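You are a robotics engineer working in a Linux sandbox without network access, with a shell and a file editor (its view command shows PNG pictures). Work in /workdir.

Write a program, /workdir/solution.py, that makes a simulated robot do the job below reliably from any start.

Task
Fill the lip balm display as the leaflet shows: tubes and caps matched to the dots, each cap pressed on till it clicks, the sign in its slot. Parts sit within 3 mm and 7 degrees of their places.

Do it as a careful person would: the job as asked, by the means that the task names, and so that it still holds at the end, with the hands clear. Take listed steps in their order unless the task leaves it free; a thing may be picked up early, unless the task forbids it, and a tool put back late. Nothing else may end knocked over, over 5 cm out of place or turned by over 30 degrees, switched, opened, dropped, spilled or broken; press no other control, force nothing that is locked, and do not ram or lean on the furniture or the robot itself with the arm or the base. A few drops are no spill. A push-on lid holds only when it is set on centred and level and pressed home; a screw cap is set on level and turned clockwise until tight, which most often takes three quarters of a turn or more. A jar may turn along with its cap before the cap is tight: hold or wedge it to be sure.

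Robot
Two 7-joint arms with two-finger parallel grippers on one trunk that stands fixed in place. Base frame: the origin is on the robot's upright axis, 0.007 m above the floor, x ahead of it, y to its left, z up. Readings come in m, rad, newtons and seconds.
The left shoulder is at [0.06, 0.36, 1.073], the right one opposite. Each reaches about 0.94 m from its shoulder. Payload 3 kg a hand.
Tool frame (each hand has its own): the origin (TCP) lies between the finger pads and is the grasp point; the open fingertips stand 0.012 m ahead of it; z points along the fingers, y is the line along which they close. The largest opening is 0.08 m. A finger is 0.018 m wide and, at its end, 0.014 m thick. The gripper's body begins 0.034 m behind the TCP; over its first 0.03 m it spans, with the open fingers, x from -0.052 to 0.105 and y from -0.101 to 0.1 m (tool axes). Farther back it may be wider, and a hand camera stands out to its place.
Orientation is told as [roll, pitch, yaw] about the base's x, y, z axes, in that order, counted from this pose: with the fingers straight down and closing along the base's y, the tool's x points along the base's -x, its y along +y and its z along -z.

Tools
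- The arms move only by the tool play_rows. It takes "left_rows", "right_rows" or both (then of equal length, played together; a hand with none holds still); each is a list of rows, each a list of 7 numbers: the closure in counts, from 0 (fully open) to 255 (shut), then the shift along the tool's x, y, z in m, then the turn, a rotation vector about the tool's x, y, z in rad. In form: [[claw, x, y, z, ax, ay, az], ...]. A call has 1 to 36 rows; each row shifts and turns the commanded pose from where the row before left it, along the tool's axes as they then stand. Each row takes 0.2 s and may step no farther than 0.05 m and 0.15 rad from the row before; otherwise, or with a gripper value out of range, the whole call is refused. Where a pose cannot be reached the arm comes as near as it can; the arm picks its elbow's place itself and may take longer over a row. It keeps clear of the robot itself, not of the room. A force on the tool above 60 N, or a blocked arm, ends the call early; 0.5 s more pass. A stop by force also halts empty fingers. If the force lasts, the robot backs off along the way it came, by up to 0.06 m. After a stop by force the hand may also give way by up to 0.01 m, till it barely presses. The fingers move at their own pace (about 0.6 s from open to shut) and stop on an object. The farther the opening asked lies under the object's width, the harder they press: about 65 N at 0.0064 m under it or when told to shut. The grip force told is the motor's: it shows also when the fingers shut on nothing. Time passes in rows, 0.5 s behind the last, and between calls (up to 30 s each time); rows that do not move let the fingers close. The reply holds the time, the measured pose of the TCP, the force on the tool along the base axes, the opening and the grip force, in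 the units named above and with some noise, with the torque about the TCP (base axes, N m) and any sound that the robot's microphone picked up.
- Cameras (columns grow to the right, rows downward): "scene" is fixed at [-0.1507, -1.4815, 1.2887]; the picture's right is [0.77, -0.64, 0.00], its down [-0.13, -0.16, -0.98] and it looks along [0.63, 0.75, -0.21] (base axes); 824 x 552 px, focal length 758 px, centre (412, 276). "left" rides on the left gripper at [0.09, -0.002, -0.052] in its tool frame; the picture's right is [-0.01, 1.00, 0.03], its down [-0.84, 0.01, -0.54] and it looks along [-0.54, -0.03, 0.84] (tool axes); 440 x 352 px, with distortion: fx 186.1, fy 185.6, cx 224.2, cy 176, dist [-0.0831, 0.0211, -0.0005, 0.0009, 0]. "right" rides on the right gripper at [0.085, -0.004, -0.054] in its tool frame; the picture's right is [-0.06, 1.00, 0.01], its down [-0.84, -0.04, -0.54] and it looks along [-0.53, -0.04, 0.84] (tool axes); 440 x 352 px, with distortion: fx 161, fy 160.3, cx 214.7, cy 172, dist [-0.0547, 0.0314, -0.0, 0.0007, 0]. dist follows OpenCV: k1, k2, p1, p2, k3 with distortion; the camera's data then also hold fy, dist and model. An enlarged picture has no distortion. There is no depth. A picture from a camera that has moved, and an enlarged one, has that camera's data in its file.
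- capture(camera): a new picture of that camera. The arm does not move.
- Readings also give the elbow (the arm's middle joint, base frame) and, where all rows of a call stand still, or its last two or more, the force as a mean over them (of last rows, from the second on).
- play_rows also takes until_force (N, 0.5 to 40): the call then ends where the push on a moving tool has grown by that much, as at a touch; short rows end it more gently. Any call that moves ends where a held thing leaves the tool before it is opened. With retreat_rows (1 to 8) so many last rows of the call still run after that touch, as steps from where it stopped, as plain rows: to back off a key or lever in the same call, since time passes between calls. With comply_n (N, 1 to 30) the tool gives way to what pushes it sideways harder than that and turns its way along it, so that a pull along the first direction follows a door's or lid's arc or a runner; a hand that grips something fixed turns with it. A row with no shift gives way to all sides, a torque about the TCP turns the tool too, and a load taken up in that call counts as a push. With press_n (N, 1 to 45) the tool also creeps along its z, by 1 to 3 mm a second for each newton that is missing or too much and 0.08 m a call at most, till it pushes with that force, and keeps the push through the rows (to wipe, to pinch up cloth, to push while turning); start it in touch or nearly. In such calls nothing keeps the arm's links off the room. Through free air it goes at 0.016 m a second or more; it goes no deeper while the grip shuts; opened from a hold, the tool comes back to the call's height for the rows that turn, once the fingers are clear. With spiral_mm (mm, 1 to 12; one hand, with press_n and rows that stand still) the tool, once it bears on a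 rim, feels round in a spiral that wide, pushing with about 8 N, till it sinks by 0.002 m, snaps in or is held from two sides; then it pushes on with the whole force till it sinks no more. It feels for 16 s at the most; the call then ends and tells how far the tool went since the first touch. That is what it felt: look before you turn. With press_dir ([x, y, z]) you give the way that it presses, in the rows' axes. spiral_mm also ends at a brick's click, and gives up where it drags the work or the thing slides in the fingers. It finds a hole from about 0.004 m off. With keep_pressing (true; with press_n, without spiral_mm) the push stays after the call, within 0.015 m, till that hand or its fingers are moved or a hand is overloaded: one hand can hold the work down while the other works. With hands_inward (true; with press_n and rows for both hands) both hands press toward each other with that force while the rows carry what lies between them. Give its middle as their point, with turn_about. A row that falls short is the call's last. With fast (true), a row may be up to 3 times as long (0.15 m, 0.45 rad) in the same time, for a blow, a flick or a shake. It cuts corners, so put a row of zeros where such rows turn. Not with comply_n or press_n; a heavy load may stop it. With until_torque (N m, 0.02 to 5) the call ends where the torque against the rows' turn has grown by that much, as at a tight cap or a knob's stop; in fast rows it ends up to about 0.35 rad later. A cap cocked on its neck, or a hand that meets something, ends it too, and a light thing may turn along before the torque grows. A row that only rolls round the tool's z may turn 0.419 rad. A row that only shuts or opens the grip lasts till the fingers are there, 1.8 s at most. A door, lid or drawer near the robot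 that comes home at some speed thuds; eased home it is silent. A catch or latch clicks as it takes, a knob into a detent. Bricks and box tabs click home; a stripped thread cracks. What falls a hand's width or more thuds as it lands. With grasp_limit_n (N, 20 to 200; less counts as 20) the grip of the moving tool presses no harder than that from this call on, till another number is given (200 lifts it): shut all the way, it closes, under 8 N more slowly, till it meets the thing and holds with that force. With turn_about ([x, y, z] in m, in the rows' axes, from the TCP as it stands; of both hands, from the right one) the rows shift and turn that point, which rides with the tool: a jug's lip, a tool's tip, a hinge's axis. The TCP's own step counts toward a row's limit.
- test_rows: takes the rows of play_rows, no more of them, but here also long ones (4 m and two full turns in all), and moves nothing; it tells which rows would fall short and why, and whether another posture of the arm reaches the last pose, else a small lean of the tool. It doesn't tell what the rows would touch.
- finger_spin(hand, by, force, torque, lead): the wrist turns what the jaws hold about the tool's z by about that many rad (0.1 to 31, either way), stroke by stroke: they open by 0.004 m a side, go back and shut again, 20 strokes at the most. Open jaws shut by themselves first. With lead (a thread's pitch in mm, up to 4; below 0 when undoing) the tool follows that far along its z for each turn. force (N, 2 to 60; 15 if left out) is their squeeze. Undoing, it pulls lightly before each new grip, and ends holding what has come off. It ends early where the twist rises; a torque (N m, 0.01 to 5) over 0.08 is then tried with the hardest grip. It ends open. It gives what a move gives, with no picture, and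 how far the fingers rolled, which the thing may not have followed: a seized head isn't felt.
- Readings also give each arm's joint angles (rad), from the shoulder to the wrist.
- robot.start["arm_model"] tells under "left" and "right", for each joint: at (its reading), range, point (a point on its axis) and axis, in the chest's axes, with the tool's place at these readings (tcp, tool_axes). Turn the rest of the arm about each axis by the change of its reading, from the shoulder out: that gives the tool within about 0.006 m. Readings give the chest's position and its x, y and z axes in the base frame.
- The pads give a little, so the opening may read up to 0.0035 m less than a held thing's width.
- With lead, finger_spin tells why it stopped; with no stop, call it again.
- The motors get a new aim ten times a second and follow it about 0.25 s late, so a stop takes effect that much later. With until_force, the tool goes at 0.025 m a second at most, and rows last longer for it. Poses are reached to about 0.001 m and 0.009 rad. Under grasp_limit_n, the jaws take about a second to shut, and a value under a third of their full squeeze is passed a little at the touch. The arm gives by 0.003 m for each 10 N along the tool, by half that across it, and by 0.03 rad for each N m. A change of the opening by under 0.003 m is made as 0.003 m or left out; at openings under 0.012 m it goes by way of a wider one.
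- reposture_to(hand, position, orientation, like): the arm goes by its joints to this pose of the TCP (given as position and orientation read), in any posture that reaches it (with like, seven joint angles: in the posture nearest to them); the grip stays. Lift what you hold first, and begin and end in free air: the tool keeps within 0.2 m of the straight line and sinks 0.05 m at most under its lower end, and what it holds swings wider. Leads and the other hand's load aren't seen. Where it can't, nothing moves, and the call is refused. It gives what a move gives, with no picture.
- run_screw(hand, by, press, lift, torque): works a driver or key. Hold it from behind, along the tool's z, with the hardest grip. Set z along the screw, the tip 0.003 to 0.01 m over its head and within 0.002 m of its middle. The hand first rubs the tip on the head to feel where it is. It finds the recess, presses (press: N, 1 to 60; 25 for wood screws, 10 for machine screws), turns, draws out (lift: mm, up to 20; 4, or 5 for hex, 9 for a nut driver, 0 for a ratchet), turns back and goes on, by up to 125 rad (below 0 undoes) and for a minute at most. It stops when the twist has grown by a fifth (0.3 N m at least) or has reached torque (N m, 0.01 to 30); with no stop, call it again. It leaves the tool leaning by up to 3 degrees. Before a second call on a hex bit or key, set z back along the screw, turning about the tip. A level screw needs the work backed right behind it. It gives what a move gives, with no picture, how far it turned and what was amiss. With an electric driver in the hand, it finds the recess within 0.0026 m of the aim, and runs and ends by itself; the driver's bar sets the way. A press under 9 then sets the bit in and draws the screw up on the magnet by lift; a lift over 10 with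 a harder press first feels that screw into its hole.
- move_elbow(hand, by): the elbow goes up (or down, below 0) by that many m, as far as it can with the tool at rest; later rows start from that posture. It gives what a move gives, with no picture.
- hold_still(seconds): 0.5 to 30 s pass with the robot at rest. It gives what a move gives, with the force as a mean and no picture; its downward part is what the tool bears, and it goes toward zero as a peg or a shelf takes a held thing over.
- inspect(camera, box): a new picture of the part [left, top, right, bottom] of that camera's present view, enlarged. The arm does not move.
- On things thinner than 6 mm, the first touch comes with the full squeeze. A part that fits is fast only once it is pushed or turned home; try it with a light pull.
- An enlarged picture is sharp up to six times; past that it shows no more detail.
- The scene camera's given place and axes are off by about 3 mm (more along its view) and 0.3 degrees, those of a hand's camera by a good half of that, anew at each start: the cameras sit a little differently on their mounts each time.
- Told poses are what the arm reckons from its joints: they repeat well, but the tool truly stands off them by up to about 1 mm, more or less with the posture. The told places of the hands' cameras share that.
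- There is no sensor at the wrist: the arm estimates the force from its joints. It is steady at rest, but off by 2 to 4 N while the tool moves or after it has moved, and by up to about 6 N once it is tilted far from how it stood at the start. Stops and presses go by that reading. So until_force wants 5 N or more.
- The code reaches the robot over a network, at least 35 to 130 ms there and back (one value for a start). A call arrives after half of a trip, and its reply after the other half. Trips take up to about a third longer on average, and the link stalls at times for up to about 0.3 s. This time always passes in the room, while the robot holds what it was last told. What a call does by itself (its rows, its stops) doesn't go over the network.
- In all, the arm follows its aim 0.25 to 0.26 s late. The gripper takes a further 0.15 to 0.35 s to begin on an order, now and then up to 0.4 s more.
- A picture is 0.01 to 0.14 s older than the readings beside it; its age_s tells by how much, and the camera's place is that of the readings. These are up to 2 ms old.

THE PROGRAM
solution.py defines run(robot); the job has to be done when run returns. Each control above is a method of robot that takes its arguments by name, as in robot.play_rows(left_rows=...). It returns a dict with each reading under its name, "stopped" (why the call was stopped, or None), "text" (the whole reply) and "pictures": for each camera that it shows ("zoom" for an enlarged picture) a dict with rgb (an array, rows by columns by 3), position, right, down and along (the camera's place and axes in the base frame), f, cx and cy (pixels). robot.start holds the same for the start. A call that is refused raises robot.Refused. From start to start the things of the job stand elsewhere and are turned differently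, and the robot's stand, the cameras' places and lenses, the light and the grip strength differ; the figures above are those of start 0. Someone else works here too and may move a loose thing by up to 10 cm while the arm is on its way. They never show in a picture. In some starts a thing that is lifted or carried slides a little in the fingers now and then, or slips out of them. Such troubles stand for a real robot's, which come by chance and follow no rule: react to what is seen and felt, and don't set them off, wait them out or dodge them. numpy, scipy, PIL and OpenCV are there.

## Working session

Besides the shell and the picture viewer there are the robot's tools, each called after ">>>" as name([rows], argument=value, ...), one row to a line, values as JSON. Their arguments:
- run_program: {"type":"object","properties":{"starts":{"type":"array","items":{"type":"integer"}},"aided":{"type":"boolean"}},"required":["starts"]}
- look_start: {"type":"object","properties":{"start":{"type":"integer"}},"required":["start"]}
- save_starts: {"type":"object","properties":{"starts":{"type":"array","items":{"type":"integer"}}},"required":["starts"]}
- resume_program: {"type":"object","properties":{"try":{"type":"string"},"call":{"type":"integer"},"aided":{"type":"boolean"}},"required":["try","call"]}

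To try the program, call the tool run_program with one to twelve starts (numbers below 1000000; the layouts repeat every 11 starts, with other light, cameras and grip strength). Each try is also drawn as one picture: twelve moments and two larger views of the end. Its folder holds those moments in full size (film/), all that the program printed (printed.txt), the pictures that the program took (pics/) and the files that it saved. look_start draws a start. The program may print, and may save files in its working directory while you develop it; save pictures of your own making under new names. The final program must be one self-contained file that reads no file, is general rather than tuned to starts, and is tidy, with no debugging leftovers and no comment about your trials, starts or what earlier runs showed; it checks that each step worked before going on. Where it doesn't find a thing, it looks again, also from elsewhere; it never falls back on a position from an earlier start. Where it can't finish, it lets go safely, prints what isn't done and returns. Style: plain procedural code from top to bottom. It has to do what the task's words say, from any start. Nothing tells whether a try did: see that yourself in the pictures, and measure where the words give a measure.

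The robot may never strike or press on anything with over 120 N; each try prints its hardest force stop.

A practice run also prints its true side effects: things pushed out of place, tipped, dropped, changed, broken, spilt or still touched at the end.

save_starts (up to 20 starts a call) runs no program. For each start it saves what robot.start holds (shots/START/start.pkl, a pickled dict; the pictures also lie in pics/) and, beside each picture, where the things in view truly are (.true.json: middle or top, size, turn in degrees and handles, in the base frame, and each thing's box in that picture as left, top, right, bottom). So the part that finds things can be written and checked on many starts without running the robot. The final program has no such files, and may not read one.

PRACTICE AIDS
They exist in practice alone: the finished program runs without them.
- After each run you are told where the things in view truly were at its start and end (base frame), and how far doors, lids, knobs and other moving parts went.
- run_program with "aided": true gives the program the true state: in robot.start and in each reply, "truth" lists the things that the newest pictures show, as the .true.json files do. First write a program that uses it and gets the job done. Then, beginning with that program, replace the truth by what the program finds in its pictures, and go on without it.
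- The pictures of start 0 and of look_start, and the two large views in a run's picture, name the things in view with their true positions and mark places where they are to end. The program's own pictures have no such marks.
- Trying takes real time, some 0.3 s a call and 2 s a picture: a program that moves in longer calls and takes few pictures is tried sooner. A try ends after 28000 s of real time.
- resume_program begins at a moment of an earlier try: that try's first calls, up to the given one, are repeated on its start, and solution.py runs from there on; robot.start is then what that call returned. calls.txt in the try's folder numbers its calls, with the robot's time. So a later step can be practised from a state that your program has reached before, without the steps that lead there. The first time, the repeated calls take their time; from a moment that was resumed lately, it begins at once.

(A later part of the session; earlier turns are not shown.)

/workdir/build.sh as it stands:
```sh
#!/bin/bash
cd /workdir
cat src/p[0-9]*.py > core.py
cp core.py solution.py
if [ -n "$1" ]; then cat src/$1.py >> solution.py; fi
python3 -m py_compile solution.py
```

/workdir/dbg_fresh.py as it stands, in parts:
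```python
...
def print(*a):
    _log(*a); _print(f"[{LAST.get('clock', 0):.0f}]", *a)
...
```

View /workdir/v/a077.png

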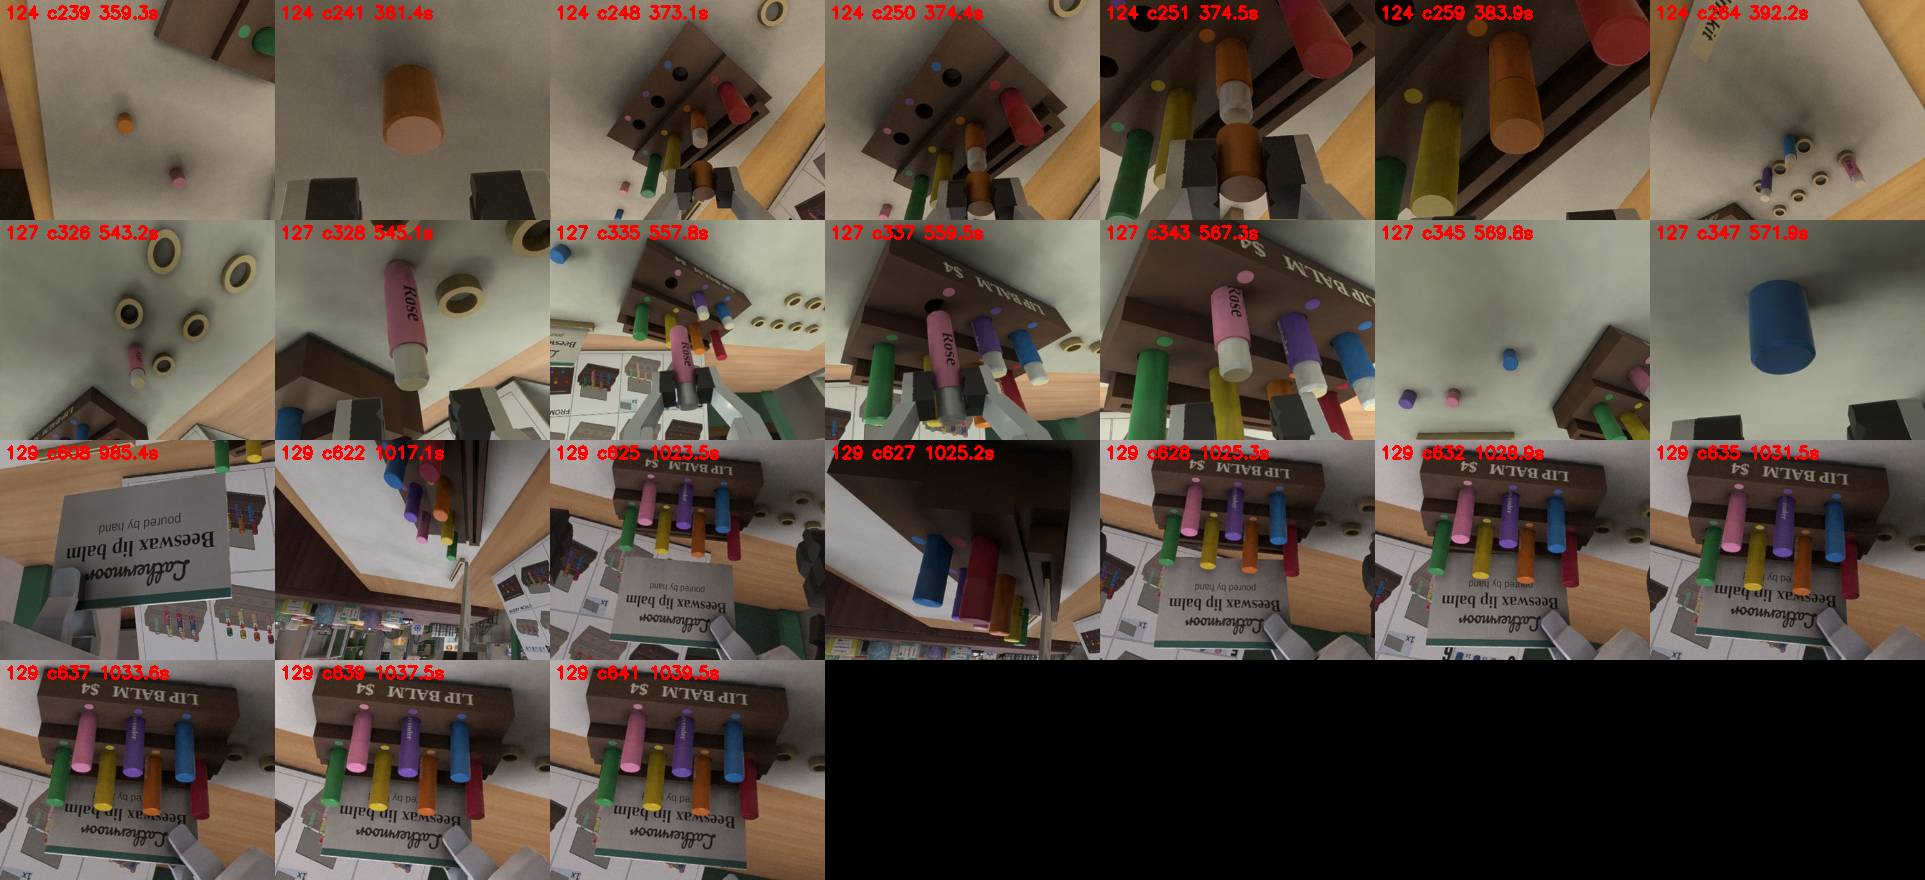

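View /workdir/v/b077.png

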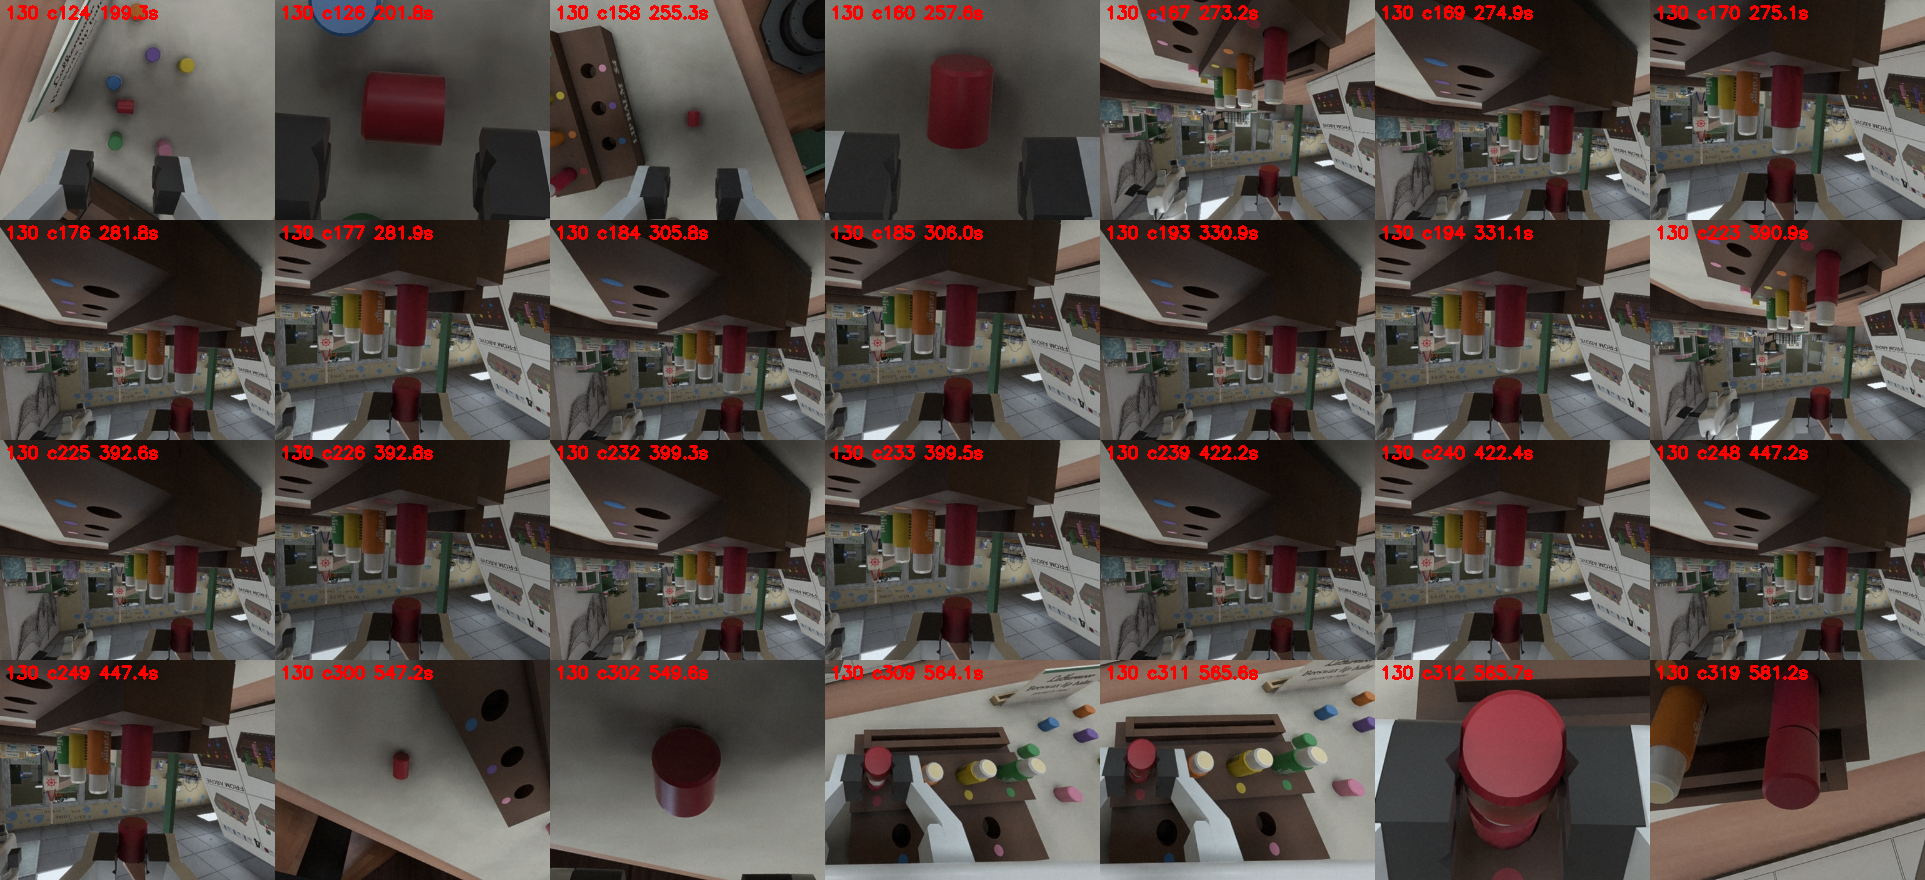

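```bash
cd /workdir; cat > solution.py <<'E'
import numpy as np
from scipy.spatial.transform import Rotation
def run(robot):
    s = robot.start
    h = min(("left", "right"), key=lambda n: s[n + "_position"][2])
    R = Rotation.from_euler("xyz", s[h + "_orientation"]).as_matrix() @ np.diag([-1., 1, -1])
    down = np.array([0, 0, -1.]) @ R
    def show(tag, r):
        print(tag, h, r[h + "_position"], r[h + "_ft_force"], r[h + "_width"], [l for l in r["text"].split("\n") if "heard" in l])
    def where(name):
        T = robot.capture(camera=h)["truth"]; T = T["things"] if isinstance(T, dict) else T
        print(name, [(t["name"][-4:], t["centre"], t.get("tilt")) for t in T if abs(t["centre"][1] - 0.164) < 0.006])
    show("start", s)
    where("before")
    show("shut", robot.play_rows(**{h + "_rows": [[255, 0, 0, 0, 0, 0, 0]] * 10}, grasp_limit_n=22))
    show("lift", robot.play_rows(**{h + "_rows": [[255, *(-down * 0.002), 0, 0, 0]] * 5 + [[255, 0, 0, 0, 0, 0, 0]] * 5}))
    where("after")
E
```

```text
(no output)
```

>>> resume_program(try="077_start124", call=255, aided=true)

```text
start 124: the program ran to its end; ended at 386 s after 4 calls; force stops 0; side effects: wj balm orange cap is still touched; picture: runs/078_start124/film.png
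truly, at the start (base frame, m): lip balm display stand middle [0.766, 0.146, 0.768], turned -104.0 degrees; open lip balm tube middle [0.812, 0.296, 0.77], turned -9.0 degrees; open lip balm tube middle [0.797, 0.347, 0.77], turned -14.0 degrees; open lip balm tube middle [0.758, 0.278, 0.77], turned -57.0 degrees; open lip balm tube middle [0.796, 0.375, 0.77], turned 63.0 degrees; open lip balm tube middle [0.716, 0.385, 0.77], turned -31.0 degrees; open lip balm tube middle [0.73, 0.328, 0.77], turned 132.0 degrees; open lip balm tube middle [0.793, 0.423, 0.77], turned -102.0 degrees; header sign middle [0.866, -0.101, 0.781], turned 105.0 degrees; lip balm cap middle [0.749, -0.086, 0.75], turned -110.0 degrees; lip balm cap middle [0.838, -0.078, 0.75], turned 151.0 degrees; lip balm cap middle [0.827, -0.112, 0.75], turned -169.0 degrees; lip balm cap middle [0.825, -0.033, 0.75], turned -74.0 degrees; lip balm cap middle [0.755, -0.155, 0.75], turned 165.0 degrees; lip balm cap middle [0.83, -0.15, 0.75], turned 38.0 degrees; lip balm cap middle [0.742, -0.056, 0.75], turned 103.0 degrees
truly, at the end (base frame, m): lip balm display stand middle [0.766, 0.146, 0.768], turned -104.0 degrees; open lip balm tube middle [0.79, 0.203, 0.795], turned 0.0 degrees; open lip balm tube middle [0.78, 0.163, 0.795], turned 7.0 degrees; open lip balm tube middle [0.77, 0.123, 0.795], turned -67.0 degrees; open lip balm tube middle [0.761, 0.084, 0.795], turned 43.0 degrees; open lip balm tube middle [0.716, 0.385, 0.77], turned -31.0 degrees; open lip balm tube middle [0.73, 0.328, 0.77], turned 132.0 degrees; open lip balm tube middle [0.793, 0.423, 0.77], turned -102.0 degrees; header sign middle [0.866, -0.101, 0.781], turned 105.0 degrees; lip balm cap middle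 [0.79, 0.203, 0.821], turned -119.0 degrees; lip balm cap middle [0.78, 0.164, 0.829], turned 127.0 degrees; lip balm cap middle [0.77, 0.123, 0.821], turned -170.0 degrees; lip balm cap middle [0.761, 0.084, 0.821], turned -64.0 degrees; lip balm cap middle [0.755, -0.155, 0.75], turned 165.0 degrees; lip balm cap middle [0.83, -0.15, 0.75], turned 38.0 degrees; lip balm cap middle [0.742, -0.056, 0.75], turned 103.0 degrees
start left [0.7787, 0.1649, 0.8301] [-1.9, 0.5, 1.7] 0.0196 []
before [('tube', [0.78, 0.163, 0.795], 0), (' cap', [0.78, 0.164, 0.822], 0)]
shut left [0.7787, 0.1649, 0.8301] [-1.9, 0.5, 1.8] 0.0147 []
lift left [0.779, 0.1651, 0.8375] [-0.3, -0.1, 0.4] 0.0147 []
after [('tube', [0.78, 0.163, 0.795], 0), (' cap', [0.78, 0.164, 0.829], 0)]
```

```bash
cd /workdir && ./build.sh && cmp solution.py plain_E.py && cmp solution.py runs/077_start134/solution.py && echo "solution.py is the program of run 077"; grep -n -i -E "debug|truth|pickle|open\(|imwrite|start [0-9]" solution.py; python3 -m pyflakes solution.py 2>&1 | head; grep -n "^import\|^from" solution.py
```

```text
solution.py is the program of run 077
python3.13: No module named pyflakes
9:from itertools import chain, combinations, product
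11:import cv2
12:import numpy as np
13:from scipy.spatial.transform import Rotation
```

View /workdir/runs/077_start129/film.png

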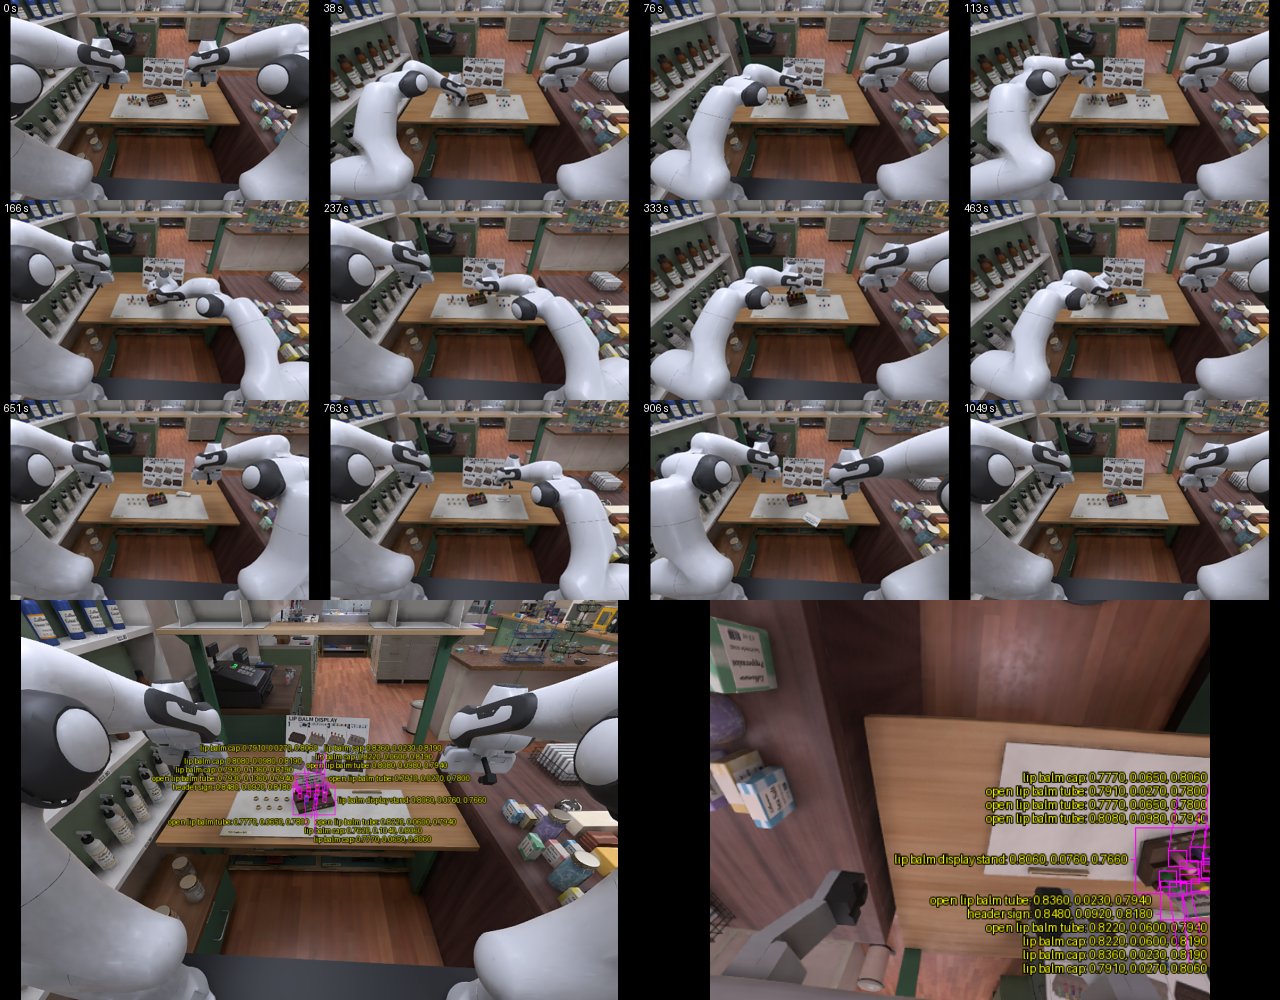

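```bash
cd /workdir; cat > solution.py <<'E'
import numpy as np
from scipy.spatial.transform import Rotation
def run(robot):
    s = robot.start
    h = min(("left", "right"), key=lambda n: s[n + "_position"][2])
    R = Rotation.from_euler("xyz", s[h + "_orientation"]).as_matrix() @ np.diag([-1., 1, -1])
    def show(tag, r):
        print(tag, h, r[h + "_position"], r[h + "_orientation"], r[h + "_ft_force"], r[h + "_width"], [l for l in r["text"].split("\n") if "heard" in l])
        return r
    def go(tag, claw, shift, n, still=3, **k):
        return show(tag, robot.play_rows(**{h + "_rows": [[claw, *(np.array(shift) @ R / n), 0, 0, 0]] * n + [[claw, 0, 0, 0, 0, 0, 0]] * still}, **k))
    def where(name):
        T = robot.capture(camera=h)["truth"]; T = T["things"] if isinstance(T, dict) else T
        print(name, [(t["name"][-4:], t["centre"], t.get("tilt")) for t in T if abs(t["centre"][1] - 0.164) < 0.006])
    show("start", s)
    go("up", 255, (0, 0, 0.02), 4)
    r = go("open", 178, (0, 0, 0), 1, 8)
    where("before")
    off = np.array([0.780, 0.1645, 0.830]) - r[h + "_position"]
    go("over", 178, off * (1, 1, 0.1), 1)
    go("down", 178, off * (0, 0, 0.9), 8)
    go("shut", 255, (0, 0, 0), 1, 10, grasp_limit_n=22)
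    go("lift", 255, (0, 0, 0.01), 5, 5)
    where("after")
E
```

```text
(no output)
```

>>> resume_program(try="077_start124", call=261, aided=true)

```text
start 124: the program ran to its end; ended at 402 s after 8 calls; force stops 0; side effects: wj balm orange cap is still touched; picture: runs/079_start124/film.png
truly, at the start (base frame, m): lip balm display stand middle [0.766, 0.146, 0.768], turned -104.0 degrees; open lip balm tube middle [0.812, 0.296, 0.77], turned -9.0 degrees; open lip balm tube middle [0.797, 0.347, 0.77], turned -14.0 degrees; open lip balm tube middle [0.758, 0.278, 0.77], turned -57.0 degrees; open lip balm tube middle [0.796, 0.375, 0.77], turned 63.0 degrees; open lip balm tube middle [0.716, 0.385, 0.77], turned -31.0 degrees; open lip balm tube middle [0.73, 0.328, 0.77], turned 132.0 degrees; open lip balm tube middle [0.793, 0.423, 0.77], turned -102.0 degrees; header sign middle [0.866, -0.101, 0.781], turned 105.0 degrees; lip balm cap middle [0.749, -0.086, 0.75], turned -110.0 degrees; lip balm cap middle [0.838, -0.078, 0.75], turned 151.0 degrees; lip balm cap middle [0.827, -0.112, 0.75], turned -169.0 degrees; lip balm cap middle [0.825, -0.033, 0.75], turned -74.0 degrees; lip balm cap middle [0.755, -0.155, 0.75], turned 165.0 degrees; lip balm cap middle [0.83, -0.15, 0.75], turned 38.0 degrees; lip balm cap middle [0.742, -0.056, 0.75], turned 103.0 degrees
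truly, at the end (base frame, m): lip balm display stand middle [0.766, 0.146, 0.768], turned -104.0 degrees; open lip balm tube middle [0.79, 0.203, 0.795], turned 0.0 degrees; open lip balm tube middle [0.78, 0.163, 0.805], turned 7.0 degrees; open lip balm tube middle [0.77, 0.123, 0.795], turned -67.0 degrees; open lip balm tube middle [0.761, 0.084, 0.795], turned 43.0 degrees; open lip balm tube middle [0.716, 0.385, 0.77], turned -31.0 degrees; open lip balm tube middle [0.73, 0.328, 0.77], turned 132.0 degrees; open lip balm tube middle [0.793, 0.423, 0.77], turned -102.0 degrees; header sign middle [0.866, -0.101, 0.781], turned 105.0 degrees; lip balm cap middle [0.79, 0.203, 0.821], turned -119.0 degrees; lip balm cap middle [0.781, 0.164, 0.831], turned 126.0 degrees; lip balm cap middle [0.77, 0.123, 0.821], turned -170.0 degrees; lip balm cap middle [0.761, 0.084, 0.821], turned -64.0 degrees; lip balm cap middle [0.755, -0.155, 0.75], turned 165.0 degrees; lip balm cap middle [0.83, -0.15, 0.75], turned 38.0 degrees; lip balm cap middle [0.742, -0.056, 0.75], turned 103.0 degrees
start left [0.7796, 0.1643, 0.8432] [-0.004, 0.0, -1.049] [0.9, 0.6, 1.7] 0.0 ['heard: snap']
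up left [0.7791, 0.1644, 0.8625] [-0.005, 0.001, -1.049] [-0.1, 0.0, -0.7] 0.0 []
open left [0.7791, 0.1643, 0.8625] [-0.005, 0.001, -1.049] [-0.1, 0.0, -0.6] 0.0241 []
before [('tube', [0.78, 0.163, 0.795], 0), (' cap', [0.78, 0.164, 0.822], 0)]
over left [0.7803, 0.1647, 0.8592] [-0.005, 0.001, -1.049] [-0.5, 0.0, 0.4] 0.0241 []
down left [0.7799, 0.1646, 0.8298] [-0.005, 0.001, -1.049] [-0.4, 0.3, 1.3] 0.0241 []
shut left [0.7799, 0.1646, 0.8298] [-0.005, 0.001, -1.049] [-0.4, 0.3, 1.4] 0.0147 []
lift left [0.78, 0.1643, 0.8393] [-0.005, 0.001, -1.049] [1.0, 1.8, -0.3] 0.0147 []
after [('tube', [0.78, 0.163, 0.805], 1), (' cap', [0.781, 0.164, 0.831], 1)]
```

```bash
cd /workdir && ./build.sh && cmp solution.py plain_E.py && cmp solution.py runs/077_start134/solution.py && echo "solution.py is the program of run 077"
```

```text
solution.py is the program of run 077
```

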